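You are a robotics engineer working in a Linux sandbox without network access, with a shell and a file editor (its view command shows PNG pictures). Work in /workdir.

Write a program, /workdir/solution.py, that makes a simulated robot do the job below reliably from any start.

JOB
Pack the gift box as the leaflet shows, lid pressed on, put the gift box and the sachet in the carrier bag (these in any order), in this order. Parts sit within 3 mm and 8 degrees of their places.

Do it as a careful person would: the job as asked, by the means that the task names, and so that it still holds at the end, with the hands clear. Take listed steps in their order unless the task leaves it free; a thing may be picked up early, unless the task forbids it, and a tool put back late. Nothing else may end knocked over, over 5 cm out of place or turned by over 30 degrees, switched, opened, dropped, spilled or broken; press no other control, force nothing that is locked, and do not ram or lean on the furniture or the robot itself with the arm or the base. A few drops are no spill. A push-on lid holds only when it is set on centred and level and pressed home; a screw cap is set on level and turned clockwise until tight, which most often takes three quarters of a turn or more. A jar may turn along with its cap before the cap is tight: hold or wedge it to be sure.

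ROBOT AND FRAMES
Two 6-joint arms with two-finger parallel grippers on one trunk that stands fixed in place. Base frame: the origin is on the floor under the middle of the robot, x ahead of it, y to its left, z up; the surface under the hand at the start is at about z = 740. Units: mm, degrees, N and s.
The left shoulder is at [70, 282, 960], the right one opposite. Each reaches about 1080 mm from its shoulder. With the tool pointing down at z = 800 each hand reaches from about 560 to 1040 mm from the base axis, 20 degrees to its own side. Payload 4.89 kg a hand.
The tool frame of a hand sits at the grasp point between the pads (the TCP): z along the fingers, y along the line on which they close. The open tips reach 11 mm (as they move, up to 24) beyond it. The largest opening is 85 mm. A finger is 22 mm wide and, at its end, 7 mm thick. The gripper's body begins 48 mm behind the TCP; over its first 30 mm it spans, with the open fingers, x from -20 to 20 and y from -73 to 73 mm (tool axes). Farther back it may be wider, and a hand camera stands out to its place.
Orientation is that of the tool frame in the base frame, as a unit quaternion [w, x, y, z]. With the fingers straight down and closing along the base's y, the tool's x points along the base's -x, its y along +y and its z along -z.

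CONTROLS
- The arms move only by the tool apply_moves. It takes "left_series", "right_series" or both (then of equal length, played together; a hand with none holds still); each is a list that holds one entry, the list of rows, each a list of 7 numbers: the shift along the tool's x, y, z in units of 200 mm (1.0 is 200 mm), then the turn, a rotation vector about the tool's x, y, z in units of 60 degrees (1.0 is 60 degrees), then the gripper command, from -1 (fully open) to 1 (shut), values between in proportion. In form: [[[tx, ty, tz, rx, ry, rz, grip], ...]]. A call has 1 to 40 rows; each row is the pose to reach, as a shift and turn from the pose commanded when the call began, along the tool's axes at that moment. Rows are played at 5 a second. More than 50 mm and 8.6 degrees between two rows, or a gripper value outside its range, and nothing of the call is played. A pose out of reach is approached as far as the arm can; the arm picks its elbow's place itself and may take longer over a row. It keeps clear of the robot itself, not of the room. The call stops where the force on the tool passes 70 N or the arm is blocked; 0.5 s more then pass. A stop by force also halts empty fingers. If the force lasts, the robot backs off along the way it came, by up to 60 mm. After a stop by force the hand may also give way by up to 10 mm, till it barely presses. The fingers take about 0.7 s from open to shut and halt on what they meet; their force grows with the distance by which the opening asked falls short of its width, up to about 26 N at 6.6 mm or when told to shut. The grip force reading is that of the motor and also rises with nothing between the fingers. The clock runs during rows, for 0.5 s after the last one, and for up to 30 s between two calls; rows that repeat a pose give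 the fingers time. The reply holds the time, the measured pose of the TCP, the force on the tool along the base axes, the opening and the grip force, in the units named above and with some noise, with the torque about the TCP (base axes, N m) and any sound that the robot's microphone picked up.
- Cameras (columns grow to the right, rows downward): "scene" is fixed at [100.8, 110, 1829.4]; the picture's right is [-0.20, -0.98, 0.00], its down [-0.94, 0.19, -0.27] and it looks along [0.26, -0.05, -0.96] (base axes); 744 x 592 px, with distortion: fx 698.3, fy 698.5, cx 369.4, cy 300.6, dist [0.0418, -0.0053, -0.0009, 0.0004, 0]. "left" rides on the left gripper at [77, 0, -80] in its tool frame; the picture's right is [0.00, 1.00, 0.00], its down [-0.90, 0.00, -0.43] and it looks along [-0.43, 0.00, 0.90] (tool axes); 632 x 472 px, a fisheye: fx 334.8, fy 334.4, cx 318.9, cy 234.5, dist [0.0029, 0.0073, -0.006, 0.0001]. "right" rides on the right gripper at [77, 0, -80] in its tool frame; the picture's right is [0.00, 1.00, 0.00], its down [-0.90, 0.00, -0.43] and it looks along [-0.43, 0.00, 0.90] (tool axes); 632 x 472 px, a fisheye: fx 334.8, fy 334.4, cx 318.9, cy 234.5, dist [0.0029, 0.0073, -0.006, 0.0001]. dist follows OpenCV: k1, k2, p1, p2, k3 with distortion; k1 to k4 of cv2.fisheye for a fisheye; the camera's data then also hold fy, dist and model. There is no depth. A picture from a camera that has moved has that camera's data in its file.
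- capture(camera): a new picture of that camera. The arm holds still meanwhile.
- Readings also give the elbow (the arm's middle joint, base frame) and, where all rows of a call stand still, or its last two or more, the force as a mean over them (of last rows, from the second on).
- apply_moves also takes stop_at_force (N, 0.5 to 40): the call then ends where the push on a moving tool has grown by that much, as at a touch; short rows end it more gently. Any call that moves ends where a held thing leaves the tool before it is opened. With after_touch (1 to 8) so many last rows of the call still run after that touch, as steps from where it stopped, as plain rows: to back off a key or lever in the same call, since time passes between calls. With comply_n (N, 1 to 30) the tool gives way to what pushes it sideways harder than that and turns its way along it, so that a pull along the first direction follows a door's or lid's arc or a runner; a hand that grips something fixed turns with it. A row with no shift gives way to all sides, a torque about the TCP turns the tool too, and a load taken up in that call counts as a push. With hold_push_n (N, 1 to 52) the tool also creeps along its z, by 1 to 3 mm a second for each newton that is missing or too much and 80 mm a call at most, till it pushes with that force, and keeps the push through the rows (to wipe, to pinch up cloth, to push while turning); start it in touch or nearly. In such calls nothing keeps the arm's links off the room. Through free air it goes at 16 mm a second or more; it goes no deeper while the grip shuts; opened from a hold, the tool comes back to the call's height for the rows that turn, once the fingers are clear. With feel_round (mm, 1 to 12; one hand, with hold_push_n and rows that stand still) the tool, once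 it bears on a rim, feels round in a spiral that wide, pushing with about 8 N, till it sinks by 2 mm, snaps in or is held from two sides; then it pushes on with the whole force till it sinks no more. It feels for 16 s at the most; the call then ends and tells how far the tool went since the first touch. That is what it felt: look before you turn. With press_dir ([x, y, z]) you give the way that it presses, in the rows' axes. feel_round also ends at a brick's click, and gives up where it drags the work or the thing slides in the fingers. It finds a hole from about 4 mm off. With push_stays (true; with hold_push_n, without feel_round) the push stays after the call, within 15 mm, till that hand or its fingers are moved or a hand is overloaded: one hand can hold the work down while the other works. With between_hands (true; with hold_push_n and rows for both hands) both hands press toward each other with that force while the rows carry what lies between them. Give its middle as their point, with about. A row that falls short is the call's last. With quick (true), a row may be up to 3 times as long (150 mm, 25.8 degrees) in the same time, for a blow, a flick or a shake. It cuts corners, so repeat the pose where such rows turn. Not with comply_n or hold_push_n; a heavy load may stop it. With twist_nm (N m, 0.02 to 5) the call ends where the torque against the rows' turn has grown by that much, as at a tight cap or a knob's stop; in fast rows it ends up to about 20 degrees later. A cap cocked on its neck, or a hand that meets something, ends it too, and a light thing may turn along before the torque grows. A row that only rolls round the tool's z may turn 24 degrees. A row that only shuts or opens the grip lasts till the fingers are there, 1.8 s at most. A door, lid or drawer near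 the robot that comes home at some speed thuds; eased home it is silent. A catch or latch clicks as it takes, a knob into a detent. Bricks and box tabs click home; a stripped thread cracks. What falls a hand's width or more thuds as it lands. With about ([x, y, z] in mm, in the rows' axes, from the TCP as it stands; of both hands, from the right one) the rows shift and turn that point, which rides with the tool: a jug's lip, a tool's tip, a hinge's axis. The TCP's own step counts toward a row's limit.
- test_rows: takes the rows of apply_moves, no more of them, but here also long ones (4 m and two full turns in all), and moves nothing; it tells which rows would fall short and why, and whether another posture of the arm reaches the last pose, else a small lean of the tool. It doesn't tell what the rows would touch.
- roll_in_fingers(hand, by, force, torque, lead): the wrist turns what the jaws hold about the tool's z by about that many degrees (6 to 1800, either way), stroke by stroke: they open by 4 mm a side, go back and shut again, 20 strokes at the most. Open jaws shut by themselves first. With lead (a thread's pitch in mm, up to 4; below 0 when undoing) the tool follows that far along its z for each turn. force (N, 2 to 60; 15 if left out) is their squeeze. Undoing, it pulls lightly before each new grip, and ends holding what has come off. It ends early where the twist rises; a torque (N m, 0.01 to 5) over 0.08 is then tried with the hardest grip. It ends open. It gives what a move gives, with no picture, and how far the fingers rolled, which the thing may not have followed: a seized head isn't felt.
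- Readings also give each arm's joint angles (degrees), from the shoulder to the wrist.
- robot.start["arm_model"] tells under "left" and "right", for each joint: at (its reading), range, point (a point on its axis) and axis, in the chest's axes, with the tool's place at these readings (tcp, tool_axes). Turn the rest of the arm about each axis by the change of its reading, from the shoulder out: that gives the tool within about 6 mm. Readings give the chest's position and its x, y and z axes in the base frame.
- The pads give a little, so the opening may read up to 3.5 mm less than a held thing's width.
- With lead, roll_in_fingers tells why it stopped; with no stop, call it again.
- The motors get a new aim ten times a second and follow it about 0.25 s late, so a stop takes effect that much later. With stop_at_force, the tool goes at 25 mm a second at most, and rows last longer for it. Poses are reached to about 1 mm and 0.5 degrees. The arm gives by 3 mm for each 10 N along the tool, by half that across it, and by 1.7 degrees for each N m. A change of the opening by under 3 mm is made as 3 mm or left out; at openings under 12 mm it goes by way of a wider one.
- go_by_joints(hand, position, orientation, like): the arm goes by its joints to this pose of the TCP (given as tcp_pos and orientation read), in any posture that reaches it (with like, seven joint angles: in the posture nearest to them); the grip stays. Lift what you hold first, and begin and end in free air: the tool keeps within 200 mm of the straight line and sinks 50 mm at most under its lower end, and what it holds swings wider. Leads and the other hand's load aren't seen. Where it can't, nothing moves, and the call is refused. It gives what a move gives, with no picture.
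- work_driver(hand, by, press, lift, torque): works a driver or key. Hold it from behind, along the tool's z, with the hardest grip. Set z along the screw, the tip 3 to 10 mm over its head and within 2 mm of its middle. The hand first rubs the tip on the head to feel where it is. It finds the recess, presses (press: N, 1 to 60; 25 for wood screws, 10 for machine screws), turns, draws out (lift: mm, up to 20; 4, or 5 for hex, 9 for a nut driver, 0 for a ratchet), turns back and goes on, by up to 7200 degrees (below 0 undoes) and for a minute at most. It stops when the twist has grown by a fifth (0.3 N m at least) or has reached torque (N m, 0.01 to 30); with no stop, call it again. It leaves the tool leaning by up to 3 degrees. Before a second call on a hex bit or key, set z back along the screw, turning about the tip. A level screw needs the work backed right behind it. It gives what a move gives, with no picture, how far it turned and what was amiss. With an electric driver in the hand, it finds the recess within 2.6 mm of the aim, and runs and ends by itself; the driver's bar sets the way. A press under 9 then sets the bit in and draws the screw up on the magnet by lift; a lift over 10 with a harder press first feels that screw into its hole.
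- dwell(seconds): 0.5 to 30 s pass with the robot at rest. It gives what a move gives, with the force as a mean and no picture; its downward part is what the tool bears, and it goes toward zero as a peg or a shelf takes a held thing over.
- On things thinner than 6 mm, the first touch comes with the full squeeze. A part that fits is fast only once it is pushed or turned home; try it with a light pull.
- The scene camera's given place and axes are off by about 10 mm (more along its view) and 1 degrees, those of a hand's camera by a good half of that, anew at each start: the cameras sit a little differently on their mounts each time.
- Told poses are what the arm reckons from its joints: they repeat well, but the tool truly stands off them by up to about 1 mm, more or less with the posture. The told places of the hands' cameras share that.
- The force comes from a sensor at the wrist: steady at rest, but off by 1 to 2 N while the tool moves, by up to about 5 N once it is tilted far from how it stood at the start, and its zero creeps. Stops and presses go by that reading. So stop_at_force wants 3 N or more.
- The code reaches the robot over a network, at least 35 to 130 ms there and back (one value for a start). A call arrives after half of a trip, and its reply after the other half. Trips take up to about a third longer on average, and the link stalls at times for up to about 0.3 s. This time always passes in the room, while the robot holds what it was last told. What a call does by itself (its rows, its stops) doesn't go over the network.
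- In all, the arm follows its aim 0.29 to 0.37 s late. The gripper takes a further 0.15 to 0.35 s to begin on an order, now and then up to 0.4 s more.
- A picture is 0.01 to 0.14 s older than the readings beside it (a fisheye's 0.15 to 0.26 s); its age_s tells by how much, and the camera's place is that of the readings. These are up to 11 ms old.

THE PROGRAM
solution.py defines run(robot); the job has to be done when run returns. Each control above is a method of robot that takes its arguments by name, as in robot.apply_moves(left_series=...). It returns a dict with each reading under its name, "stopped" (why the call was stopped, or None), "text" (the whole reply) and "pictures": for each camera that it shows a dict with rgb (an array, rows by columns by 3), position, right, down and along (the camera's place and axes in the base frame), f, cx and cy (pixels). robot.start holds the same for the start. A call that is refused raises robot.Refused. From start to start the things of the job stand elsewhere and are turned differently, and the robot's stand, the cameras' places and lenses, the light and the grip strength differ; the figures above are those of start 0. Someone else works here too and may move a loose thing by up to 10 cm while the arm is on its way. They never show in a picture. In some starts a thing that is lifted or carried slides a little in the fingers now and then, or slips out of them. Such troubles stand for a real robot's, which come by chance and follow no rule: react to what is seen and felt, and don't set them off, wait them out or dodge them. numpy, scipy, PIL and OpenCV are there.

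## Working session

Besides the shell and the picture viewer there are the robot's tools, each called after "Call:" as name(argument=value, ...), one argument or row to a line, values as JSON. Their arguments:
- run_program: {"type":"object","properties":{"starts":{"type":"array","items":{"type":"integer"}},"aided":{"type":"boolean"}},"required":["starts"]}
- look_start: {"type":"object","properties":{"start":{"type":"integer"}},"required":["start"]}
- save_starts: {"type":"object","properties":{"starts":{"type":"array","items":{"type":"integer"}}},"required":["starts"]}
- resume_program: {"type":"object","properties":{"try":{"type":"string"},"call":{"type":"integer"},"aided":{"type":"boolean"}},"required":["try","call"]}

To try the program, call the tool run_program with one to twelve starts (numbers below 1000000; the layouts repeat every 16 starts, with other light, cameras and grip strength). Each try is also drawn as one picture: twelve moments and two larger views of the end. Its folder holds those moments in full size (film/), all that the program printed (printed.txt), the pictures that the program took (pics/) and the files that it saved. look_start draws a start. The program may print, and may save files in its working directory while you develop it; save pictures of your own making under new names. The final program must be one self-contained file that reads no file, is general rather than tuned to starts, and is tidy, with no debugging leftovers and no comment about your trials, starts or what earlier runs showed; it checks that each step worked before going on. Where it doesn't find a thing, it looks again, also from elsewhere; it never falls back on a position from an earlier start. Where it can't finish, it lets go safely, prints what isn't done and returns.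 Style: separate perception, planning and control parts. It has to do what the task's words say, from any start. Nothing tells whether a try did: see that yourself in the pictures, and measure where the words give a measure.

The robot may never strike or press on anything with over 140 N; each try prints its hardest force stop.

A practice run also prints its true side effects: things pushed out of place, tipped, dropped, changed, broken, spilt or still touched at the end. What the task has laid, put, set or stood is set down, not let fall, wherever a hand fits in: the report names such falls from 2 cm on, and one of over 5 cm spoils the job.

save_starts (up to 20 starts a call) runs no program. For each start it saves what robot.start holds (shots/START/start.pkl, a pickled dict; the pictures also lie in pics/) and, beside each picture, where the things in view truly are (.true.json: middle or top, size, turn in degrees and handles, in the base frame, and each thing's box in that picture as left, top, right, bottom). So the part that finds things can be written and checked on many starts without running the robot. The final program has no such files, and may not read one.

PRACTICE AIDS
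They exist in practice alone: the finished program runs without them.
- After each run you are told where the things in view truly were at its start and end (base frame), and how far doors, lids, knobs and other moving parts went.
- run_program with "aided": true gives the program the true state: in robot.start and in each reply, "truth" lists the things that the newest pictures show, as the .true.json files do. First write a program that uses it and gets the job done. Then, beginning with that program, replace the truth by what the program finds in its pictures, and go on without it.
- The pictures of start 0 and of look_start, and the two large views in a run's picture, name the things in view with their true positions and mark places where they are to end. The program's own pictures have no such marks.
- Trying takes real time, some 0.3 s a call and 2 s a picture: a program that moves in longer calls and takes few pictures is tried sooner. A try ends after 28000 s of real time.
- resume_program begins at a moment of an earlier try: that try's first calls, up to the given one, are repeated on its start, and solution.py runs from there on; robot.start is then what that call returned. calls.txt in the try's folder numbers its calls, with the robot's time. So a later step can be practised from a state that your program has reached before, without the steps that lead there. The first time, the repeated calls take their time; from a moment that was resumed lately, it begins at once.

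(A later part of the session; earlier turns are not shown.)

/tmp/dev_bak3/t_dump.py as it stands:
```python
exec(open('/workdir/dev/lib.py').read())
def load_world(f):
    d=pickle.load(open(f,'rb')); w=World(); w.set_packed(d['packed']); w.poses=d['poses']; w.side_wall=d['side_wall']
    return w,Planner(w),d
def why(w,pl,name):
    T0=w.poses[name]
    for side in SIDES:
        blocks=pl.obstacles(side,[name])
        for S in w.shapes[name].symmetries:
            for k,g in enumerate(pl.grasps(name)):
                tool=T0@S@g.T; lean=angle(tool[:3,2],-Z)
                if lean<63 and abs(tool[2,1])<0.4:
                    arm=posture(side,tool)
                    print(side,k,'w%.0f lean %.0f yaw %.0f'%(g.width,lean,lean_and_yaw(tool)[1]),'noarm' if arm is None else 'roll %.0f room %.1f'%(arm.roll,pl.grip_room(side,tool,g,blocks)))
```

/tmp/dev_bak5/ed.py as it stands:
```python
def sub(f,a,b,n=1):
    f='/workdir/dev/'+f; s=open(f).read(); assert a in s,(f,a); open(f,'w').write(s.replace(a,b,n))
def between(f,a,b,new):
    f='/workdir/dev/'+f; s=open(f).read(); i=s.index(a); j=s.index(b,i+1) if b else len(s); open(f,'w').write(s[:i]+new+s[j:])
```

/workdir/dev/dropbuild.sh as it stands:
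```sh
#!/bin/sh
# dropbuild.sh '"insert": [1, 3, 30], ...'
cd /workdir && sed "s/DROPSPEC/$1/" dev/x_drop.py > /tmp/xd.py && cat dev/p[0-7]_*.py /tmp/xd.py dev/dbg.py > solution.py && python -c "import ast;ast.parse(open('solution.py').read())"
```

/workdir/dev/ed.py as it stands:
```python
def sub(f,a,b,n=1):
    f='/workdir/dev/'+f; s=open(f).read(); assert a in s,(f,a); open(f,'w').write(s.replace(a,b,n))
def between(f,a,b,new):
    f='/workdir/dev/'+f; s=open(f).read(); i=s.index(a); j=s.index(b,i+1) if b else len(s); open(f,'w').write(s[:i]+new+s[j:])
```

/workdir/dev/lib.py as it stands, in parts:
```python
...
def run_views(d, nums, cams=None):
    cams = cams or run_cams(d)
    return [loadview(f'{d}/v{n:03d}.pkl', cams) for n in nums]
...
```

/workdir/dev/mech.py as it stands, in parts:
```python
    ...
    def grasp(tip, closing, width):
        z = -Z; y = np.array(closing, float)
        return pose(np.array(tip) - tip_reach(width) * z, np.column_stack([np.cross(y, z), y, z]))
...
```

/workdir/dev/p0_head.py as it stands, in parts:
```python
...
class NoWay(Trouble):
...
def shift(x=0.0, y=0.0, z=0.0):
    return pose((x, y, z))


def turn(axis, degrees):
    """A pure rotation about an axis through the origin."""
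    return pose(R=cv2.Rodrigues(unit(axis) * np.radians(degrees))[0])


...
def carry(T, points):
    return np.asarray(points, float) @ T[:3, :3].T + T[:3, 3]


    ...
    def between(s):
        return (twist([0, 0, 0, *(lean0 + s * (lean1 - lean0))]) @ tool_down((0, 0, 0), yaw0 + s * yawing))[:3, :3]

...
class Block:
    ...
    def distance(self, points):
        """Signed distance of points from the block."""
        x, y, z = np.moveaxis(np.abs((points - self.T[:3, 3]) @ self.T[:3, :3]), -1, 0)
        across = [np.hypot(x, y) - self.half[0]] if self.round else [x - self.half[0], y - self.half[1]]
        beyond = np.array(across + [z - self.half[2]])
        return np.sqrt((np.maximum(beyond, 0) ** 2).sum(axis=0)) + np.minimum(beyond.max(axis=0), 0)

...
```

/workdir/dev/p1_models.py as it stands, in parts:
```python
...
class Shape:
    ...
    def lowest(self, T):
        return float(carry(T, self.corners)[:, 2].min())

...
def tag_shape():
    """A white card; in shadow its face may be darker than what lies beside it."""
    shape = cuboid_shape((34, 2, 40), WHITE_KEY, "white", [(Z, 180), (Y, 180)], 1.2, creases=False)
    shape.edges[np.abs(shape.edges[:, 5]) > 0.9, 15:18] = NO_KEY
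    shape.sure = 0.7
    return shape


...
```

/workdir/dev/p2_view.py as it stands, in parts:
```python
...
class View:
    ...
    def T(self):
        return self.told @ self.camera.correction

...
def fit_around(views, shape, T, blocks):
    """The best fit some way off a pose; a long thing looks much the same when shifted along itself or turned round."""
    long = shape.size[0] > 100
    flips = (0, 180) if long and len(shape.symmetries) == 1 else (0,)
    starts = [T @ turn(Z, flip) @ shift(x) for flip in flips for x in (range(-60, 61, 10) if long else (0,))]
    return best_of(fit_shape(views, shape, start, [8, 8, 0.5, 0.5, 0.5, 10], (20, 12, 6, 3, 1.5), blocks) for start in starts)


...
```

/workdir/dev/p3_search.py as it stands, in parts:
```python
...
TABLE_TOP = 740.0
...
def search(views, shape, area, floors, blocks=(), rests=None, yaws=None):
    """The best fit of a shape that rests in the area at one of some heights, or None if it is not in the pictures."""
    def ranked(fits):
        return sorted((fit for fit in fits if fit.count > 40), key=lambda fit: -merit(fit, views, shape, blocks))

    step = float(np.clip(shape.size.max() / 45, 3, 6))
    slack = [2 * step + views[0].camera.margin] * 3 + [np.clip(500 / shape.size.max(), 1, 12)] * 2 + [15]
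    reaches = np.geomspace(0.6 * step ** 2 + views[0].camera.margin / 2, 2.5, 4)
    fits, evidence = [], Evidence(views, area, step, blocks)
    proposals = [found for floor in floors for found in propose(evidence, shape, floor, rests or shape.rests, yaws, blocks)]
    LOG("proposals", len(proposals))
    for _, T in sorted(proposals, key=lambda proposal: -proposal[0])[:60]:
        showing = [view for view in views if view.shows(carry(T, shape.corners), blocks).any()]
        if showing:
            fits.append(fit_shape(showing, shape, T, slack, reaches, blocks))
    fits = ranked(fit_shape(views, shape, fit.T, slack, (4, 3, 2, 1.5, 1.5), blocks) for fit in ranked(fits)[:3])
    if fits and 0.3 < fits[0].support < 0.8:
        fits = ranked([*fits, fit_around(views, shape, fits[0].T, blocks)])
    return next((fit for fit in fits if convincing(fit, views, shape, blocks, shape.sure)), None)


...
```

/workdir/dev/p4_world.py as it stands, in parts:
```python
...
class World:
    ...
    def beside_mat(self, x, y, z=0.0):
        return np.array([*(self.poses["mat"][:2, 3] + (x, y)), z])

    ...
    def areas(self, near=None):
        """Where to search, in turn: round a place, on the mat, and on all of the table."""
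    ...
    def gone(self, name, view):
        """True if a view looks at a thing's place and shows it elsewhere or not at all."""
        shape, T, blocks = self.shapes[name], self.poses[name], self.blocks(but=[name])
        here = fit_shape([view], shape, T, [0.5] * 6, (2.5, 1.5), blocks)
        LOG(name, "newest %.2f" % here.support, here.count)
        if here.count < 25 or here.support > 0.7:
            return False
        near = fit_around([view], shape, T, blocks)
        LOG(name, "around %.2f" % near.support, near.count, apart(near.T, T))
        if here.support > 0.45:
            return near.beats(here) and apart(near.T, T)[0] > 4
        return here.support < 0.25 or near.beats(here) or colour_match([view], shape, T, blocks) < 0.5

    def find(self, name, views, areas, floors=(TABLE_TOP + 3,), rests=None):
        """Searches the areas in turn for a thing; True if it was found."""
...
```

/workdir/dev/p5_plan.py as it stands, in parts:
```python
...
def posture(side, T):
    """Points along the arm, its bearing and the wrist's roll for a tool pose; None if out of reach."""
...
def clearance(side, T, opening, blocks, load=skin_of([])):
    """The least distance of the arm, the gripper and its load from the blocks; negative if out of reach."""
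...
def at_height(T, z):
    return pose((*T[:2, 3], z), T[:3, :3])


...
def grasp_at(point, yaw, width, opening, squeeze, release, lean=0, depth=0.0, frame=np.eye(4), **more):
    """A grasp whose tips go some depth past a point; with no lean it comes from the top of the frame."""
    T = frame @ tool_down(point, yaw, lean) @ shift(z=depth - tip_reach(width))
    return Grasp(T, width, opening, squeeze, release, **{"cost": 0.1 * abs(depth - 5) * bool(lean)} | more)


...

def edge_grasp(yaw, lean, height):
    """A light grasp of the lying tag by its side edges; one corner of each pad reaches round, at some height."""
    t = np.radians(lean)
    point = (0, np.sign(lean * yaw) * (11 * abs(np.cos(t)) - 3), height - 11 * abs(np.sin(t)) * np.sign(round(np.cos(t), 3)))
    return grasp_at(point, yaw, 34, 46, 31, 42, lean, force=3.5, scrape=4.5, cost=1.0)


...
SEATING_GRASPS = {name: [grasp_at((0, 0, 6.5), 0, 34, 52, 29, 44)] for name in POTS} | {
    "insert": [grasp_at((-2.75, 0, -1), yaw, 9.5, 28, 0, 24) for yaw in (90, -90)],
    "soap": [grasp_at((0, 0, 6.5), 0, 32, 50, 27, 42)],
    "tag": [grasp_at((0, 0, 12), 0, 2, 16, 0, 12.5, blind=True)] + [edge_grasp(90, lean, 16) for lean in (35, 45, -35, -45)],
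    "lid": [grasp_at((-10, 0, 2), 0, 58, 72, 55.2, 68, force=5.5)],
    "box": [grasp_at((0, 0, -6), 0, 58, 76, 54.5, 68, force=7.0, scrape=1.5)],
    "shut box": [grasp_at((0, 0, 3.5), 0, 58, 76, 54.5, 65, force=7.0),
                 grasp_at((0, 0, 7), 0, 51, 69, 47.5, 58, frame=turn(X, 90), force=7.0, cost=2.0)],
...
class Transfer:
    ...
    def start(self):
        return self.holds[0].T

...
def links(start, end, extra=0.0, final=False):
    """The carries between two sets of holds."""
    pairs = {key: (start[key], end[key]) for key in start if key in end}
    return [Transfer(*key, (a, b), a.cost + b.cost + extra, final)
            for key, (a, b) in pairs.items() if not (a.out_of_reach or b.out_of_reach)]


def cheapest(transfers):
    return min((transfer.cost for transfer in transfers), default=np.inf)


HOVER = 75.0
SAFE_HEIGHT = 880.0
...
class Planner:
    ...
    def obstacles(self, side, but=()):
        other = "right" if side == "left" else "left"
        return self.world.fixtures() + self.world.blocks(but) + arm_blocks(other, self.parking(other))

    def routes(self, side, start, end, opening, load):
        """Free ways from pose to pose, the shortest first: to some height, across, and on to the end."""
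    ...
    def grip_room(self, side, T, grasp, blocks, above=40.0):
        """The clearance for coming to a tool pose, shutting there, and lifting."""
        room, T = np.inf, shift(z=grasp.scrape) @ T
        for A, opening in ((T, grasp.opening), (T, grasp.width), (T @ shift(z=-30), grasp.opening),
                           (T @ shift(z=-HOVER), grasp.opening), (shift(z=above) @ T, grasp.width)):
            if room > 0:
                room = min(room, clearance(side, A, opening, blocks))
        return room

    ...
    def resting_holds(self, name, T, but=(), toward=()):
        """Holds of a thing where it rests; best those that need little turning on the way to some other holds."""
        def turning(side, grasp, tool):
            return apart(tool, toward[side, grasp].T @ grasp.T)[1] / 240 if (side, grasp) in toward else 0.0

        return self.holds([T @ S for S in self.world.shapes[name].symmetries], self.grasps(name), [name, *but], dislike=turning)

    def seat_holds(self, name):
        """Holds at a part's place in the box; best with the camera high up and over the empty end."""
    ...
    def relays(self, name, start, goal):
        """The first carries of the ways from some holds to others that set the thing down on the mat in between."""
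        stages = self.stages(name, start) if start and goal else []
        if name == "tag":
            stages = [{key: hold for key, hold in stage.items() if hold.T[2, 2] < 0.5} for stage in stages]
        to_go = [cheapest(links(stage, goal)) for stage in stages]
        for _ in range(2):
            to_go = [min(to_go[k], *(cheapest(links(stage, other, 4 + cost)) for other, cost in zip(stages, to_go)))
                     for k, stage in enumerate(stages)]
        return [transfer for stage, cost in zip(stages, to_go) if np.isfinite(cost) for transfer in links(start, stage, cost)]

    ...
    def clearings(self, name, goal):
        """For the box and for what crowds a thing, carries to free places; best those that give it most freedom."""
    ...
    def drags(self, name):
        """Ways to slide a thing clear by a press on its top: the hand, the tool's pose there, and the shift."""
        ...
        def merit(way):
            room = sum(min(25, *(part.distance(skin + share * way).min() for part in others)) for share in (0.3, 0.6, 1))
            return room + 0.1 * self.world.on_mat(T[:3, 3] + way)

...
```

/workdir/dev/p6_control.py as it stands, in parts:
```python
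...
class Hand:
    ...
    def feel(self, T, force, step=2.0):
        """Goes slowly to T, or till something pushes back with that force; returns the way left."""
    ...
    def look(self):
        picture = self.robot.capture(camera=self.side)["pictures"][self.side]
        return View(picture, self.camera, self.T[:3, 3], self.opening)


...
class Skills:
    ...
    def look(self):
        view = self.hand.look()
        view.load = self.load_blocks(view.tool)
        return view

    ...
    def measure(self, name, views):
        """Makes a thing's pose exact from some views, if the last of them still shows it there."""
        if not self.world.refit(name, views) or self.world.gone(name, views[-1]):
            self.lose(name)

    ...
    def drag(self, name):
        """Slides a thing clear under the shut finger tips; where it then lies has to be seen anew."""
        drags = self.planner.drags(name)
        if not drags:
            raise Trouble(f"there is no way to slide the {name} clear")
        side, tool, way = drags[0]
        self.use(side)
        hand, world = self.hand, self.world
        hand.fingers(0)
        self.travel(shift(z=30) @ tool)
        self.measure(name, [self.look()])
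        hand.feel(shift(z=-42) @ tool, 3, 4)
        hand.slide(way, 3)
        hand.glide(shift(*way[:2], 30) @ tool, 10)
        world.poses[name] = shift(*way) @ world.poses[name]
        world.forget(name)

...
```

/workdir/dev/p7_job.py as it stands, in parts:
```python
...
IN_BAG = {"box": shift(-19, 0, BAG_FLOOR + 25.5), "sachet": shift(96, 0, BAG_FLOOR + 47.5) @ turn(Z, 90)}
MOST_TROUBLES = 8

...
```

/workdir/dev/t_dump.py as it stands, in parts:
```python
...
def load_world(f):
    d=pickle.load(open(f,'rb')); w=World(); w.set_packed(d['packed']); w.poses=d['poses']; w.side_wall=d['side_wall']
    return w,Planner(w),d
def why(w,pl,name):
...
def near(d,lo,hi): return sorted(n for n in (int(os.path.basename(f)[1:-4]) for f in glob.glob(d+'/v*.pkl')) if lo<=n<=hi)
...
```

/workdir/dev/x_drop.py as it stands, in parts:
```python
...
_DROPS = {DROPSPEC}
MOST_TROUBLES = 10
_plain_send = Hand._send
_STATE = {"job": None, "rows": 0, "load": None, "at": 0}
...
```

```bash
cd /workdir; awk '/===== pack the tag 1 $/{f=1} f' runs/029_start139/log.txt | grep "test" | head -3 | cut -c1-260; cat > /tmp/t.py <<'EOF'
exec(open('/workdir/dev/t_dump.py').read())
w,pl,dd=load_world('/workdir/runs/029_start139/w351.pkl')
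goal=pl.seat_holds('tag'); start=pl.resting_holds('tag',w.poses['tag'],toward=goal)
t=links(start,goal,final=True)[0]; T=t.start@t.grasp.T@shift(z=-HOVER)
B=pl.obstacles('left')
for z in (0,20,50,80,120,160): 
    A=shift(z=z)@T; print(z,round(clearance('left',A,46,B),1), posture('left',A) and round(posture('left',A).roll))
print(len(list(pl.routes('left',dd['T'],T,46,[]))))
print(clearance('left',dd['T'],46,B), posture('left',dd['T']).roll)
for s in list(pl.routes('left',dd['T'],T,46,[]))[:3]: print([x[:3,3].round() for x in s])
EOF
python3 /tmp/t.py;  awk '/===== pack the tag 5 $/{f=1} f' runs/029_start141/log.txt | grep -v "capture" | cut -c1-170 | grep -v "^#.*left  \[\|^#.*right  \[" | grep -v "^box refit\|^sachet refit\|^lid refit\|^rim" | head -40
```

```text
0 6.2 1
20 6.9 1
50 19.5 1
80 -1000.0 None
120 -1000.0 None
160 -1000.0 None
0
51.46585461483264 99.13353451904051
===== pack the tag 5 
tag transfers 0 []
tag transfers 0 []
lid transfers 58 [('right', -1.7, False), ('right', -1.6, False), ('right', -1.6, False), ('right', -1.5, False)]
lid newest 0.93 216
lid newest 0.95 140
lid newest 0.94 140
#554 t1157.6 right {'stop_at_force': 6} [309.9, -95.7, 788.2] F [0.4, 0.2, 0.5] M [-0.01, 0.05, 0.01] w 72.5 0.0  
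TRUTH lid [309.0, -85.0, 767.0] -> [309.0, -85.0, 792.0] 1
lid lifted, error [-0.13  0.    0.24 -0.    0.24 -0.  ]
lid in hand [ 0.19 -0.16  0.9  -0.15  0.05 -0.36] s 0.90 94
TRUTH lid [430.0, 30.0, 777.0] -> [430.0, 30.0, 767.0] 0
#561 t1169.2 right {'stop_at_force': 3.5} [423.5, 22.0, 788.3] F [0.3, 0.1, 0.4] M [0.0, 0.04, 0.01] w 57.5 8.5 stopped in row 8 (right hand): the force on the tool chang
tag transfers 0 []
tag transfers 0 []
box transfers 0 []
tag refit 1 [np.float64(0.42)] 124 col 0.16 moved [0.25 0.3  0.02] err [-0.8 -0.5  1.1] tilt 90.4
TROUBLE the tag is not where it was w567.pkl
===== pack the tag 6 recover
#568 t1187.8 right {'stop_at_force': 8} [442.2, -55.0, 867.8] F [0.2, 0.2, -0.6] M [-0.01, 0.03, -0.02] w 0.0 19.3  
tag SEAT [ 0.04 -0.44 -0.03  1.13 -0.38 -0.03] rise 0.3 s 0.19 320 col 0.04
proposals 16
proposals 73
proposals 48
proposals 65
tag refit 9 [np.float64(0.67)] 913 col 0.36 moved [ 0.   -0.75  0.61] err [-1.  -1.5  1.7] tilt 88.7
proposals 108
proposals 4888
tag SEAT [-0.34 -0.44 -0.09  1.57 -1.36  0.19] rise 0.4 s 0.18 664 col 0.05
proposals 9
proposals 70
proposals 49
proposals 71
tag refit 18 [np.float64(0.7)] 1636 col 0.41 moved [ 0.   -0.45  0.51] err [-1.  -1.2  1.6] tilt 88.7
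proposals 86
proposals 5080
tag refit 18 [np.float64(0.77)] 72 col 1.00 moved [ 0.39 -0.12 -0.34] err [174.6 -49.   16.6] tilt 63.1
print lead 0.012 upright 0.45
===== pack the tag 6 
tag transfers 0 []
```

```bash
cd /workdir; awk '/===== put the sachet into the bag 0/{f=1} f' runs/029_start134/log.txt | grep -v "capture" | cut -c1-170 | head -48;  awk '/===== pack the tag 1 $/{f=1} f' runs/029_start131/log.txt | grep -v "capture" | cut -c1-170 | grep -v "^#.*left  \[\|^#.*right  \[" | grep -v "^box refit\|^sachet refit\|^lid refit\|^rim" | head -36
```

```text
===== put the sachet into the bag 0 
#386 t667.1 right  [482.5, -259.2, 1036.3] F [1.2, -0.9, -0.6] w 0.0 30.5  
#387 t670.1 right  [482.7, -242.4, 1043.1] F [0.6, -1.0, -0.6] w 0.0 30.2  
#390 t671.7 right  [481.9, -168.9, 1004.9] F [0.9, -0.6, 0.0] w 0.0 30.1  
#393 t678.8 right  [482.6, -227.0, 1043.6] F [1.3, -0.2, -0.1] w 0.0 30.2  
#394 t681.8 right  [482.3, -238.8, 1052.5] F [0.7, 0.0, -0.4] w 0.0 30.2  
bag refit 3 [np.float64(0.72), np.float64(0.68)] 471 col 0.84 moved [ 0.06 -0.83 -0.06] err [1.4 0.1 0.4] tilt 0.0
sachet transfers 1 [('left', 1.7, True)]
#397 t687.0 right  [309.1, -352.5, 1069.2] F [1.0, 0.6, -0.7] w 0.0 30.7  
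#401 t691.3 left  [506.5, 346.6, 904.6] F [0.0, 0.3, 0.8] w 0.0 30.5  
sachet refit 1 [np.float64(0.89), np.float64(0.74)] 106 col 0.81 moved [1.61 0.17 1.11] err [1.1 0.5 0.8] tilt 0.4
sachet newest 0.89 106
#403 t693.1 left  [506.6, 346.7, 904.7] F [0.1, 0.3, 0.7] w 34.0 0.1  
#405 t698.5 left  [520.2, 339.8, 924.7] F [0.4, 0.2, -0.1] w 34.0 0.1  
sachet refit 2 [np.float64(0.79), np.float64(0.73)] 247 col 0.76 moved [ 0.23 -0.39  0.39] err [1.3 0.1 1.2] tilt 0.7
sachet newest 0.79 130
#407 t700.4 left  [519.3, 341.2, 880.0] F [0.4, 0.5, 0.5] w 34.0 0.1  
sachet refit 3 [np.float64(0.74), np.float64(0.68)] 365 col 0.75 moved [-0.09 -0.03  0.23] err [1.2 0.1 1.4] tilt 1.0
sachet newest 0.68 129
sachet around 0.69 129 (0.5352894556880653, 0.06517830914782341)
#409 t703.1 left {'stop_at_force': 6} [518.9, 341.1, 850.5] F [0.6, 0.0, 0.6] M [0.0, 0.11, 0.0] w 34.0 0.0  
#410 t704.8 left  [518.8, 341.1, 850.5] F [-0.1, 0.0, 1.0] w 2.4 32.6  
#411 t706.4 left  [518.2, 341.0, 875.6] F [0.1, 0.1, -0.7] w 2.4 31.7  
sachet lifted, error [ 0.04  0.    0.24 -0.   -0.06  0.  ]
#413 t713.2 left  [443.2, 83.8, 930.0] F [0.4, 0.5, -0.5] w 2.4 31.9  
#414 t718.2 left  [391.8, -81.5, 952.4] F [0.1, 0.5, -0.5] w 2.4 32.7  
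bag newest 0.45 72
bag around 0.88 72 (3.006273835714467, 0.3298569605898524)
TROUBLE the bag is not where it was w415.pkl
===== put the sachet into the bag 1 recover
sachet transfers 12 [('left', 0.0, False), ('left', 0.0, False), ('left', 0.0, False), ('left', 0.1, False)]
#418 t727.9 left  [438.4, -73.1, 894.0] F [0.5, 0.5, 0.1] w 0.0 30.9 stopped in row 21 (left hand): the held thing left the tool; the commanded pose is now the measured o
TROUBLE what the hand held has slipped out w418.pkl
===== put the sachet into the bag 2 recover
#420 t729.6 left  [481.0, -71.4, 958.4] F [0.9, 0.8, -1.2] w 0.0 30.2  
#423 t732.0 left  [473.3, 115.2, 961.6] F [-0.1, 0.4, 0.1] w 0.0 30.6  
#426 t734.4 left  [493.3, 305.7, 961.3] F [0.0, 0.5, -0.1] w 0.0 30.7  
#429 t739.6 left  [472.8, 300.0, 959.9] F [0.7, 0.1, 0.0] w 0.0 30.8  
#432 t742.7 left  [450.1, 26.9, 961.4] F [0.4, 0.3, -0.3] w 0.0 30.4  
#435 t747.3 left  [503.5, 247.0, 961.3] F [-0.2, 0.0, 0.3] w 0.0 31.4  
#438 t754.1 left  [459.3, -73.0, 889.3] F [0.2, 0.7, 0.1] w 0.0 31.2  
#439 t756.2 left  [455.8, -99.0, 882.1] F [0.3, 1.0, -0.2] w 0.0 30.3  
#442 t761.2 left  [424.0, -79.6, 885.1] F [0.6, 0.2, 0.0] w 0.0 30.9  
#445 t766.2 left  [429.9, -42.8, 881.1] F [0.0, -0.2, 0.5] w 0.0 30.6  
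proposals 14
sachet refit 9 [np.float64(0.63), np.float64(0.62)] 658 col 0.78 moved [ 0.18  0.12 -0.83] err [ 1.4 -0.4 -0.4] tilt 0.0
===== put the sachet into the bag 2 
#448 t775.8 left  [269.4, 691.2, 1077.8] F [-0.1, 0.1, 0.4] w 0.0 30.3  
===== pack the tag 1 
tag transfers 0 []
tag transfers 0 []
box transfers 0 []
box newest 0.87 185
#307 t575.6 right {'stop_at_force': 3} [614.5, -104.1, 814.4] F [-0.4, 0.1, 1.1] M [-0.04, 0.0, 0.01] w 0.0 36.3 stopped in row 10 (right hand): the force on the tool cha
#308 t580.2 right {'hold_push_n': 3} [564.6, -99.2, 808.8] F [-0.1, 0.8, 0.2] M [-0.12, -0.01, 0.0] w 0.0 36.2  
TROUBLE there was no room to take the tag w309.pkl
===== pack the tag 2 recover
#310 t584.8 right {'stop_at_force': 8} [564.8, -98.7, 875.9] F [-0.2, 0.0, -0.5] M [-0.01, -0.03, -0.01] w 0.0 35.9  
tag refit 9 [np.float64(0.93), np.float64(0.61)] 781 col 0.96 moved [-0.74 -0.02 -0.58] err [ 0.8 -0.1 -0.5] tilt 81.4
print lead 0.123 upright 0.15
proposals 3
===== pack the tag 2 
tag transfers 0 []
tag transfers 0 []
box transfers 0 []
box newest 0.80 183
#342 t662.8 right {'stop_at_force': 3} [614.2, -105.6, 814.3] F [-0.5, 0.2, 1.2] M [-0.04, -0.04, 0.02] w 0.0 36.3 stopped in row 10 (right hand): the force on the tool c
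TRUTH tag [550.0, -80.0, 752.0] -> [549.0, -80.0, 747.0] 90
#343 t667.4 right {'hold_push_n': 3} [564.7, -99.7, 808.5] F [0.1, 0.2, 0.4] M [-0.04, 0.0, 0.02] w 0.0 36.3  
TROUBLE there was no room to take the tag w344.pkl
===== pack the tag 3 recover
#345 t672.0 right {'stop_at_force': 8} [562.6, -99.1, 876.0] F [-0.7, 0.7, -0.1] M [-0.1, -0.11, -0.02] w 0.0 36.0  
tag refit 9 [np.float64(0.96), np.float64(0.94)] 993 col 0.95 moved [-1.2  -0.15 -3.99] err [ 0.6 -0.2  0.5] tilt 90.0
print lead 0.151 upright 0.00
proposals 3
===== pack the tag 3 
tag transfers 0 []
tag transfers 0 []
box transfers 28 [('right', -15.9, False), ('left', -15.9, False), ('left', -15.8, False), ('left', -15.8, False)]
box newest 0.89 219
box newest 0.76 314
box newest 0.70 289
box around 0.70 288 (0.3749809599887958, 0.3283184030635248)
#385 t762.3 right {'stop_at_force': 6} [600.8, -104.3, 768.1] F [-0.4, 0.1, -0.1] M [-0.05, -0.05, 0.01] w 76.5 0.1  
```

```bash
cd /workdir; cat > /tmp/e.py <<'EOF'
exec(open('/workdir/dev/ed.py').read())
sub('p1_models.py','[(Z, 180), (Y, 180)], 1.2, creases=False)','[(Z, 180), (Y, 180), (X, 180)], 1.2, creases=False)')
sub('p5_plan.py','''    "tag": [grasp_at((0, 0, 12), 0, 2, 16, 0, 12.5, blind=True)] + [edge_grasp(90, lean, 16) for lean in (35, 45, -35, -45)],
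''','''    "tag": ([tag_pinch(0, 12, 0), tag_pinch(9, 14.5, 40, cost=3.0), tag_pinch(-9, 14.5, -40, cost=3.0)]
            + [edge_grasp(90, lean, 16) for lean in (35, 45, -35, -45)]),
''')
sub('p5_plan.py','''def edge_grasp(yaw''','''def tag_pinch(x, z, lean, **more):
    """A grasp of the standing tag by its faces, from above or over one of its upper corners."""
    return grasp_at((x, 0, z), 0, 2, 16, 0, 12.5, lean, blind=True, **more)


def edge_grasp(yaw''')
sub('p5_plan.py','''    "box": [grasp_at((0, 0, -6), 0, 58, 76, 54.5, 68, force=7.0, scrape=1.5)],
''','''    "box": [grasp_at((x, 0, -6), 0, 58, 76, 54.5, 68, force=7.0, scrape=1.5, cost=abs(x) / 10) for x in (0, 32, -32)],
''')
sub('p5_plan.py','''if hold.T[2, 2] < 0.5} for stage in stages]''','''if abs(hold.T[2, 1]) > 0.5} for stage in stages]''')
between('p5_plan.py','''        room, T = np.inf, shift(z=grasp.scrape) @ T''','''            if room > 0:''','''        room, T = np.inf, shift(z=grasp.scrape) @ T
        hover = T @ shift(z=-HOVER)
        approach = [T, T @ shift(z=-30), hover, at_height(hover, max(hover[2, 3], SAFE_HEIGHT))]
        for A, opening in [*((A, grasp.opening) for A in approach), (T, grasp.width), (shift(z=above) @ T, grasp.width)]:
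''')
sub('p4_world.py','''        if here.support > 0.45:
            return near.beats''','''        if here.support > 0.45 or near.support > 0.7:
            return near.beats''')
sub('p2_view.py','''    starts = [T @ turn(Z, flip) @ shift(x) for flip in flips for x in (range(-60, 61, 10) if long else (0,))]
''','''    shifts = itertools.product(range(-60, 61, 10) if long else (0,), (0, -20, 20) if shape.size[1] > 100 else (0,))
    starts = [T @ turn(Z, flip) @ shift(x, y) for (x, y), flip in itertools.product(shifts, flips)]
''')
sub('p3_search.py','''    def ranked(fits):
        return sorted((fit for fit in fits if fit.count > 40), key=lambda fit: -merit(fit, views, shape, blocks))
''','''    def possible(fit):
        free = all(part.distance(fit.T[:3, 3]) > -12 for part in blocks)
        return free and shape.lowest(fit.T) > TABLE_TOP - 12 and fit.count > 25 * np.sqrt(len(views))

    def ranked(fits):
        return sorted(filter(possible, fits), key=lambda fit: -merit(fit, views, shape, blocks))
''')
sub('p3_search.py','if fits and 0.3 < fits[0].support < 0.8:','if fits and 0.15 < fits[0].support < 0.8:')
sub('p7_job.py','MOST_TROUBLES = 8','MOST_TROUBLES = 12')
EOF
python3 /tmp/e.py; grep -n "def tool_down" -A3 dev/p0_head.py; cat > /tmp/t.py <<'EOF'
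exec(open('/workdir/dev/t_dump.py').read())
for g in SEATING_GRASPS['tag'][:3]: print(g.T[:3,2], g.T[:3,3], carry(g.T,[[11,0,24.3],[-11,0,24.3]]).round(1).tolist())
d='/workdir/runs/029_start133'; w,pl,dd=load_world(d+'/w078.pkl'); V=run_views(d,[71,74,78])
print(w.find('bag',V,w.areas(np.array([*w.beside_mat(15,-430)[:2],820]))[1:2]), w.poses.get('bag'))
d='/workdir/runs/029_start141'; N=near(d,296,325); V=run_views(d,N)
w,pl,dd=load_world(d+'/w353.pkl'); t0=time.time()
print(w.find('tag',V,w.areas(np.array([480,-80,800]))), w.poses.get('tag'), time.time()-t0)
goal=pl.seat_holds('tag'); start=pl.resting_holds('tag',w.poses['tag'],toward=goal)
print(len(start),len(goal),[(t.side,t.cost,SEATING_GRASPS['tag'].index(t.grasp)) for t in links(start,goal)])
w,pl,dd=load_world('/workdir/runs/029_start139/w351.pkl')
goal=pl.seat_holds('tag'); start=pl.resting_holds('tag',w.poses['tag'],toward=goal)
print(len(start),len(goal),[(t.side,t.cost) for t in links(start,goal)], len(pl.relays('tag',start,goal)))
EOF
python3 /tmp/t.py
```

```text
98:def tool_down(p, yaw=0.0, pitch=0.0):
99-    """A tool pose with the fingers down; at yaw 0 the camera is on the robot's side."""
100-    return pose(p) @ turn(Z, yaw) @ turn(Y, 180 + pitch)
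101-
[ 0.  0. -1.] [-0.    0.   36.31] [[-11.0, 0.0, 12.0], [11.0, 0.0, 12.0]]
[-0.64  0.   -0.77] [24.62  0.   33.12] [[0.6, 0.0, 21.6], [17.4, 0.0, 7.4]]
[ 0.64  0.   -0.77] [-24.62   0.    33.12] [[-17.4, 0.0, 7.4], [-0.6, 0.0, 21.6]]
True [[  -0.01   -1.     -0.    431.8 ]
 [   1.     -0.01    0.   -371.21]
 [  -0.     -0.      1.    802.52]
 [   0.      0.      0.      1.  ]]
True [[  0.    -0.67  -0.74 436.29]
 [ -0.     0.74  -0.67 -60.33]
 [  1.     0.     0.   763.34]
 [  0.     0.     0.     1.  ]] 4.18600869178772
0 6 []
8 8 [] 111
```

```bash
cd /workdir; cat > /tmp/t.py <<'EOF'
exec(open('/workdir/dev/t_dump.py').read())
d='/workdir/runs/029_start141'; N=near(d,296,325); V=run_views(d,N)
w,pl,dd=load_world(d+'/w353.pkl'); t0=time.time()
w.find('tag',V,w.areas(np.array([480,-80,800])))
why(w,pl,'tag')
goalf=lambda: pl.seat_holds('tag')
print([(k[0],SEATING_GRASPS['tag'].index(k[1]),round(h.cost,1)) for k,h in goalf().items()])
C=pl.clearings('tag',goalf); print({k:(len(v),cheapest(v)) for k,v in C.items()})
print(len(pl.drags('tag')))
EOF
python3 /tmp/t.py
```

```text
left 1 w2 lean 50 yaw 42 roll 108 room -22.1
left 2 w2 lean 50 yaw -138 roll -72 room -10.4
right 1 w2 lean 50 yaw 42 roll -16 room -22.1
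right 2 w2 lean 50 yaw -138 roll 164 room -1000.0
[('left', 0, np.float64(0.1)), ('left', 2, np.float64(3.4)), ('left', 1, np.float64(2.2)), ('right', 0, np.float64(0.1)), ('right', 2, np.float64(3.4)), ('right', 1, np.float64(2.6))]
{'box': (36, np.float64(-11.053482050756404))}
6
```

```bash
cd /workdir; cat > /tmp/e.py <<'EOF'
exec(open('/workdir/dev/ed.py').read())
sub('p6_control.py','''        self.measure(name, [self.look()])
        hand.feel(shift(z=-42)''','''        hand.feel(shift(z=-42)''')
sub('x_drop.py','MOST_TROUBLES = 10\n','')
EOF
python3 /tmp/e.py; sh dev/dropbuild.sh '"tag": [1, 3, 24], "clay mask": [1, 3, 24], "soap": [1, 3, 24], "lid": [1, 3, 22], "sachet": [1, 3, 25]'
```

```text
(no output)
```

Call:
run_program(
  starts=[143,144,145,146,155,157,147,149],
  aided=true,
)

```text
start 143: the program ran to its end; ended at 1200 s after 676 calls; force stops 0; side effects: none; picture: runs/031_start143/film.png
truly, at the start (base frame, mm): gift box middle [541.0, 68.0, 755.0], turned -90.0 degrees; black box insert middle [461.0, 68.0, 758.0], turned -90.0 degrees; mini face cream pot middle [526.0, 220.0, 766.0], turned 112.0 degrees; mini clay mask pot middle [554.0, 428.0, 764.0], turned 28.0 degrees; mini night cream pot middle [325.0, 304.0, 764.0], turned 101.0 degrees; pink guest soap middle [473.0, 373.0, 766.0], turned -167.0 degrees; small thank-you tag middle [456.0, 213.0, 766.0], turned -90.0 degrees; gold box lid middle [378.0, 68.0, 767.0], turned -90.0 degrees; carrier bag middle [481.0, -272.0, 802.0]; sachet middle [564.0, 298.0, 794.0], turned -100.0 degrees; lip balm leaflet middle [689.0, 125.0, 1480.0], turned -90.0 degrees
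truly, at the end (base frame, mm): gold box lid middle [482.0, -291.0, 770.0], turned -90.0 degrees; carrier bag middle [484.0, -273.0, 802.0]; sachet middle [486.0, -176.0, 788.0], turned 180.0 degrees; red tape gun middle [490.0, 777.0, 769.0], turned 10.0 degrees
Trying to pack the insert: the insert is not where it was.
Trying to pack the clay mask: what the hand held has slipped out.
Trying to pack the soap: what the hand held has slipped out.
Trying to pack the tag: what the hand held has slipped out.
Trying to pack the lid: what the hand held has slipped out.
Trying to put the sachet into the bag: what the hand held has slipped out.
The job is done.

start 144: the program ran to its end; ended at 1641 s after 835 calls; force stops 0; side effects: gs sachet was dropped, not set down; sachet was let fall 18 cm into its place; picture: runs/031_start144/film.png
truly, at the start (base frame, mm): gift box middle [488.0, 34.0, 755.0], turned -88.0 degrees; black box insert middle [408.0, 32.0, 758.0], turned -88.0 degrees; mini face cream pot middle [375.0, 288.0, 766.0], turned 140.0 degrees; mini clay mask pot middle [402.0, 352.0, 766.0], turned -93.0 degrees; mini night cream pot middle [313.0, 206.0, 766.0], turned 148.0 degrees; pink guest soap middle [529.0, 174.0, 766.0], turned -165.0 degrees; small thank-you tag middle [398.0, 176.0, 766.0], turned -88.0 degrees; gold box lid middle [297.0, -2.0, 767.0], turned -78.0 degrees; carrier bag middle [431.0, -322.0, 802.0]; sachet middle [616.0, 324.0, 752.0], turned -113.0 degrees; lip balm leaflet middle [639.0, 75.0, 1480.0], turned -90.0 degrees; travel set leaflet middle [744.0, 75.0, 1480.0], turned -90.0 degrees
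truly, at the end (base frame, mm): gold box lid middle [432.0, -340.0, 771.0], turned -89.0 degrees; carrier bag middle [433.0, -319.0, 802.0]; sachet middle [436.0, -228.0, 788.0], turned -180.0 degrees; red tape gun middle [440.0, 727.0, 769.0], turned 10.0 degrees
truly, parts that move: white carton right bottom flap turns from 90 (shut) to 0 (open) degrees: -0 at the start, -0 to -0 on the way, -0 at the end
Trying to pack the clay mask: what the hand held has slipped out.
Trying to pack the soap: what the hand held has slipped out.
Trying to pack the soap: the fingers did not get hold of the soap.
Trying to pack the soap: what the hand held has slipped out.
Trying to pack the tag: what the hand held has slipped out.
Trying to pack the lid: what the hand held has slipped out.
Trying to put the sachet into the bag: what the hand held has slipped out.
Trying to put the sachet into the bag: what the hand held has slipped out.
The job is done.

start 145: the program ran to its end; ended at 1700 s after 930 calls; force stops 0; side effects: none; picture: runs/031_start145/film.png
truly, at the start (base frame, mm): gift box middle [532.0, 3.0, 755.0], turned -89.0 degrees; black box insert middle [461.0, -62.0, 758.0], turned 90.0 degrees; mini face cream pot middle [367.0, 268.0, 766.0], turned 140.0 degrees; mini clay mask pot middle [325.0, 169.0, 766.0], turned 8.0 degrees; mini night cream pot middle [554.0, 165.0, 766.0], turned 36.0 degrees; pink guest soap middle [391.0, 84.0, 766.0], turned -153.0 degrees; small thank-you tag middle [445.0, 146.0, 766.0], turned -89.0 degrees; gold box lid middle [349.0, -65.0, 767.0], turned 82.0 degrees; carrier bag middle [481.0, -372.0, 802.0]; sachet middle [657.0, 294.0, 752.0], turned -105.0 degrees
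truly, at the end (base frame, mm): gold box lid middle [483.0, -392.0, 770.0], turned 90.0 degrees; carrier bag middle [486.0, -371.0, 802.0]; sachet middle [486.0, -277.0, 788.0], turned -179.0 degrees; red tape gun middle [490.0, 677.0, 769.0], turned 10.0 degrees
truly, parts that move: white carton right bottom flap turns from 90 (shut) to 0 (open) degrees: -0 at the start, -0 to -0 on the way, -0 at the end; white carton back bottom flap turns from 90 (shut) to 0 (open) degrees: 0 at the start, 0 to 0 on the way, 0 at the end; white carton right wall turns from 90 (shut) to 0 (open) degrees: 2 at the start, 2 to 2 on the way, 2 at the end
Trying to pack the clay mask: what the hand held has slipped out.
Trying to pack the soap: what the hand held has slipped out.
Trying to pack the tag: what the hand held has slipped out.
Trying to pack the tag: the tag is not where it was.
Trying to pack the tag: the arm fell short of its aim.
Trying to pack the tag: what the hand held has slipped out.
Trying to pack the tag: the fingers did not get hold of the tag.
Trying to pack the tag: the fingers did not get hold of the tag.
Trying to pack the lid: what the hand held has slipped out.
Trying to put the sachet into the bag: what the hand held has slipped out.
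Trying to put the sachet into the bag: what the hand held has slipped out.
The job is done.

start 146: the program ran to its end; ended at 1204 s after 653 calls; force stops 0; side effects: none; picture: runs/031_start146/film.png
truly, at the start (base frame, mm): gift box middle [613.0, -43.0, 755.0], turned -96.0 degrees; black box insert middle [511.0, 18.0, 758.0], turned -90.0 degrees; mini face cream pot middle [588.0, 379.0, 764.0], turned -148.0 degrees; mini clay mask pot middle [368.0, 152.0, 763.0], turned 99.0 degrees; mini night cream pot middle [438.0, 256.0, 766.0], turned 146.0 degrees; pink guest soap middle [387.0, 279.0, 766.0], turned -155.0 degrees; small thank-you tag middle [506.0, 163.0, 766.0], turned -90.0 degrees; gold box lid middle [428.0, 18.0, 767.0], turned -90.0 degrees; carrier bag middle [531.0, -322.0, 802.0]; sachet middle [620.0, 245.0, 794.0], turned 61.0 degrees; lip balm leaflet middle [739.0, 75.0, 1480.0], turned -90.0 degrees
truly, at the end (base frame, mm): gift box middle [533.0, -341.0, 749.0], turned 91.0 degrees; gold box lid middle [533.0, -341.0, 770.0], turned 91.0 degrees; carrier bag middle [533.0, -322.0, 802.0]; sachet middle [534.0, -226.0, 788.0], turned 0.0 degrees; red tape gun middle [540.0, 727.0, 769.0], turned 10.0 degrees
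Trying to pack the clay mask: what the hand held has slipped out.
Trying to pack the soap: what the hand held has slipped out.
Trying to pack the tag: what the hand held has slipped out.
Trying to pack the lid: what the hand held has slipped out.
Trying to put the sachet into the bag: what the hand held has slipped out.
The job is done.

start 155: the program ran to its end; ended at 1339 s after 722 calls; force stops 0; side effects: none; picture: runs/031_start155/film.png
truly, at the start (base frame, mm): gift box middle [454.0, -8.0, 755.0], turned -83.0 degrees; black box insert middle [361.0, -32.0, 758.0], turned -90.0 degrees; mini face cream pot middle [345.0, 283.0, 766.0], turned 138.0 degrees; mini clay mask pot middle [235.0, 330.0, 763.0], turned 0.0 degrees; mini night cream pot middle [533.0, 301.0, 757.0], turned -99.0 degrees; pink guest soap middle [218.0, 114.0, 760.0], turned -71.0 degrees; small thank-you tag middle [356.0, 113.0, 766.0], turned -90.0 degrees; gold box lid middle [231.0, -47.0, 766.0], turned 77.0 degrees; carrier bag middle [381.0, -372.0, 802.0]; sachet middle [460.0, 203.0, 794.0], turned 83.0 degrees; lip balm leaflet middle [589.0, 25.0, 1480.0], turned -90.0 degrees; gift box leaflet middle [619.0, -104.0, 873.0], turned -90.0 degrees
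truly, at the end (base frame, mm): gift box middle [383.0, -392.0, 749.0], turned -89.0 degrees; gold box lid middle [383.0, -392.0, 771.0], turned 91.0 degrees; carrier bag middle [380.0, -372.0, 802.0]; sachet middle [382.0, -276.0, 788.0], turned 0.0 degrees; red tape gun middle [390.0, 677.0, 769.0], turned 10.0 degrees
truly, parts that move: white carton right bottom flap turns from 90 (shut) to 0 (open) degrees: -0 at the start, -0 to -0 on the way, -0 at the end; white carton right wall turns from 90 (shut) to 0 (open) degrees: 2 at the start, 2 to 2 on the way, 2 at the end; white carton back bottom flap turns from 90 (shut) to 0 (open) degrees: 0 at the start, 0 to 0 on the way, 0 at the end; white carton back wall turns from 90 (shut) to 0 (open) degrees: 178 at the start, 178 to 178 on the way, 178 at the end; white carton right top flap turns from 90 (shut) to 0 (open) degrees: -0 at the start, -0 to -0 on the way, -0 at the end
Trying to pack the insert: the insert is not where it was.
Trying to pack the clay mask: what the hand held has slipped out.
Trying to pack the soap: what the hand held has slipped out.
Trying to pack the tag: what the hand held has slipped out.
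Trying to pack the lid: what the hand held has slipped out.
Trying to put the sachet into the bag: what the hand held has slipped out.
The job is done.

start 157: the program ran to its end; ended at 1471 s after 777 calls; force stops 0; side effects: none; picture: runs/031_start157/film.png
truly, at the start (base frame, mm): gift box middle [491.0, -32.0, 755.0], turned -90.0 degrees; black box insert middle [411.0, -32.0, 758.0], turned -90.0 degrees; mini face cream pot middle [270.0, 132.0, 763.0], turned -169.0 degrees; mini clay mask pot middle [417.0, 225.0, 766.0], turned 1.0 degrees; mini night cream pot middle [298.0, 308.0, 766.0], turned -118.0 degrees; pink guest soap middle [458.0, 337.0, 760.0], turned 57.0 degrees; small thank-you tag middle [406.0, 113.0, 766.0], turned -90.0 degrees; gold box lid middle [309.0, -85.0, 767.0], turned -85.0 degrees; carrier bag middle [431.0, -372.0, 802.0]; sachet middle [545.0, 255.0, 794.0], turned -88.0 degrees; lip balm leaflet middle [639.0, 25.0, 1480.0], turned -90.0 degrees
truly, at the end (base frame, mm): gold box lid middle [433.0, -391.0, 770.0], turned 90.0 degrees; carrier bag middle [433.0, -372.0, 802.0]; sachet middle [432.0, -276.0, 788.0], turned 180.0 degrees; red tape gun middle [440.0, 677.0, 769.0], turned 10.0 degrees
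truly, parts that move: white carton right bottom flap turns from 90 (shut) to 0 (open) degrees: -0 at the start, -0 to -0 on the way, -0 at the end; white carton back bottom flap turns from 90 (shut) to 0 (open) degrees: 0 at the start, 0 to 0 on the way, 0 at the end; white carton right wall turns from 90 (shut) to 0 (open) degrees: 2 at the start, 2 to 2 on the way, 2 at the end; white carton back wall turns from 90 (shut) to 0 (open) degrees: 178 at the start, 178 to 178 on the way, 178 at the end
Trying to find the things: there is no room to look at the box from all sides.
Trying to pack the insert: the insert is not where it was.
Trying to pack the clay mask: what the hand held has slipped out.
Trying to pack the soap: what the hand held has slipped out.
Trying to pack the tag: what the hand held has slipped out.
Trying to pack the lid: what the hand held has slipped out.
Trying to put the sachet into the bag: what the hand held has slipped out.
The job is done.

start 147: the program ran to its end; ended at 2025 s after 902 calls; force stops 0; side effects: none; picture: runs/031_start147/film.png
truly, at the start (base frame, mm): gift box middle [601.0, -104.0, 755.0], turned 83.0 degrees; black box insert middle [504.0, -123.0, 758.0], turned -92.0 degrees; mini face cream pot middle [388.0, 38.0, 766.0], turned 48.0 degrees; mini clay mask pot middle [530.0, 159.0, 766.0], turned 30.0 degrees; mini night cream pot middle [443.0, 99.0, 766.0], turned -102.0 degrees; pink guest soap middle [599.0, 65.0, 766.0], turned 64.0 degrees; small thank-you tag middle [503.0, 22.0, 766.0], turned -92.0 degrees; gold box lid middle [382.0, -151.0, 767.0], turned -102.0 degrees; carrier bag middle [531.0, -472.0, 802.0]; sachet middle [614.0, 175.0, 794.0], turned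 -86.0 degrees; lip balm leaflet middle [739.0, -75.0, 1480.0], turned -90.0 degrees
truly, at the end (base frame, mm): gift box middle [495.0, -138.0, 755.0], turned -90.0 degrees; black box insert middle [495.0, -138.0, 762.0], turned 90.0 degrees; mini face cream pot middle [495.0, -204.0, 770.0], turned -122.0 degrees; mini clay mask pot middle [496.0, -163.0, 770.0], turned -107.0 degrees; mini night cream pot middle [495.0, -120.0, 770.0], turned 92.0 degrees; pink guest soap middle [496.0, -85.0, 770.0], turned -89.0 degrees; small thank-you tag middle [513.0, -93.0, 794.0], turned 16.0 degrees; gold box lid middle [381.0, -150.0, 767.0], turned -102.0 degrees; carrier bag middle [531.0, -472.0, 802.0]; sachet middle [614.0, 175.0, 794.0], turned -86.0 degrees; white carton right bottom flap middle [439.0, 808.0, 744.0], turned to -0.0 degrees (shut 90.0, open 0.0); white carton back bottom flap middle [435.0, 844.0, 751.0], turned to 0.0 degrees (shut 90.0, open 0.0); red tape gun middle [540.0, 577.0, 769.0], turned 10.0 degrees
truly, parts that move: white carton right bottom flap turns from 90 (shut) to 0 (open) degrees: -0 at the start, -0 to -0 on the way, -0 at the end; white carton back bottom flap turns from 90 (shut) to 0 (open) degrees: 0 at the start, 0 to 0 on the way, 0 at the end; white carton right wall turns from 90 (shut) to 0 (open) degrees: 2 at the start, 2 to 2 on the way, 2 at the end; white carton back wall turns from 90 (shut) to 0 (open) degrees: 178 at the start, 178 to 178 on the way, 178 at the end
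Trying to pack the clay mask: what the hand held has slipped out.
Trying to pack the soap: what the hand held has slipped out.
Trying to pack the tag: what the hand held has slipped out.
Trying to pack the tag: there was no room to take the tag.
Trying to pack the tag: the tag is not to be seen.
Trying to pack the tag: the tag is not to be seen.
Trying to pack the tag: the tag is not to be seen.
Trying to pack the tag: what the hand held has slipped out.
Trying to pack the tag: the tag is not to be seen.
Trying to pack the tag: the tag is not where it was.
Trying to pack the tag: the tag is not to be seen.
Trying to pack the tag: the tag is not to be seen.
Trying to pack the tag: the tag is not to be seen.
Trying to pack the tag: the tag is not to be seen.
Not done: pack the tag, pack the lid, press the lid on, put the box into the bag, put the sachet into the bag

start 149: the program ran to its end; ended at 1398 s after 742 calls; force stops 0; side effects: none; picture: runs/031_start149/film.png
truly, at the start (base frame, mm): gift box middle [497.0, 5.0, 755.0], turned 81.0 degrees; black box insert middle [388.0, -39.0, 758.0], turned -93.0 degrees; mini face cream pot middle [334.0, 337.0, 760.0], turned -135.0 degrees; mini clay mask pot middle [518.0, 175.0, 766.0], turned 166.0 degrees; mini night cream pot middle [284.0, 253.0, 766.0], turned -40.0 degrees; pink guest soap middle [536.0, 300.0, 766.0], turned -108.0 degrees; small thank-you tag middle [390.0, 106.0, 766.0], turned -93.0 degrees; gold box lid middle [286.0, -127.0, 767.0], turned -95.0 degrees; carrier bag middle [431.0, -372.0, 802.0]; sachet middle [424.0, 297.0, 794.0], turned 152.0 degrees; lip balm leaflet middle [639.0, 25.0, 1480.0], turned -90.0 degrees
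truly, at the end (base frame, mm): gold box lid middle [432.0, -390.0, 771.0], turned -90.0 degrees; carrier bag middle [433.0, -373.0, 802.0]; sachet middle [435.0, -277.0, 788.0], turned 179.0 degrees; red tape gun middle [440.0, 677.0, 769.0], turned 10.0 degrees
truly, parts that move: white carton right bottom flap turns from 90 (shut) to 0 (open) degrees: -0 at the start, -0 to -0 on the way, -0 at the end; white carton back bottom flap turns from 90 (shut) to 0 (open) degrees: 0 at the start, 0 to 0 on the way, 0 at the end; white carton right wall turns from 90 (shut) to 0 (open) degrees: 2 at the start, 2 to 2 on the way, 2 at the end; white carton back wall turns from 90 (shut) to 0 (open) degrees: 178 at the start, 178 to 178 on the way, 178 at the end
Trying to pack the insert: the insert is not where it was.
Trying to pack the clay mask: what the hand held has slipped out.
Trying to pack the soap: what the hand held has slipped out.
Trying to pack the tag: what the hand held has slipped out.
Trying to pack the lid: what the hand held has slipped out.
Trying to put the sachet into the bag: what the hand held has slipped out.
The job is done.
```

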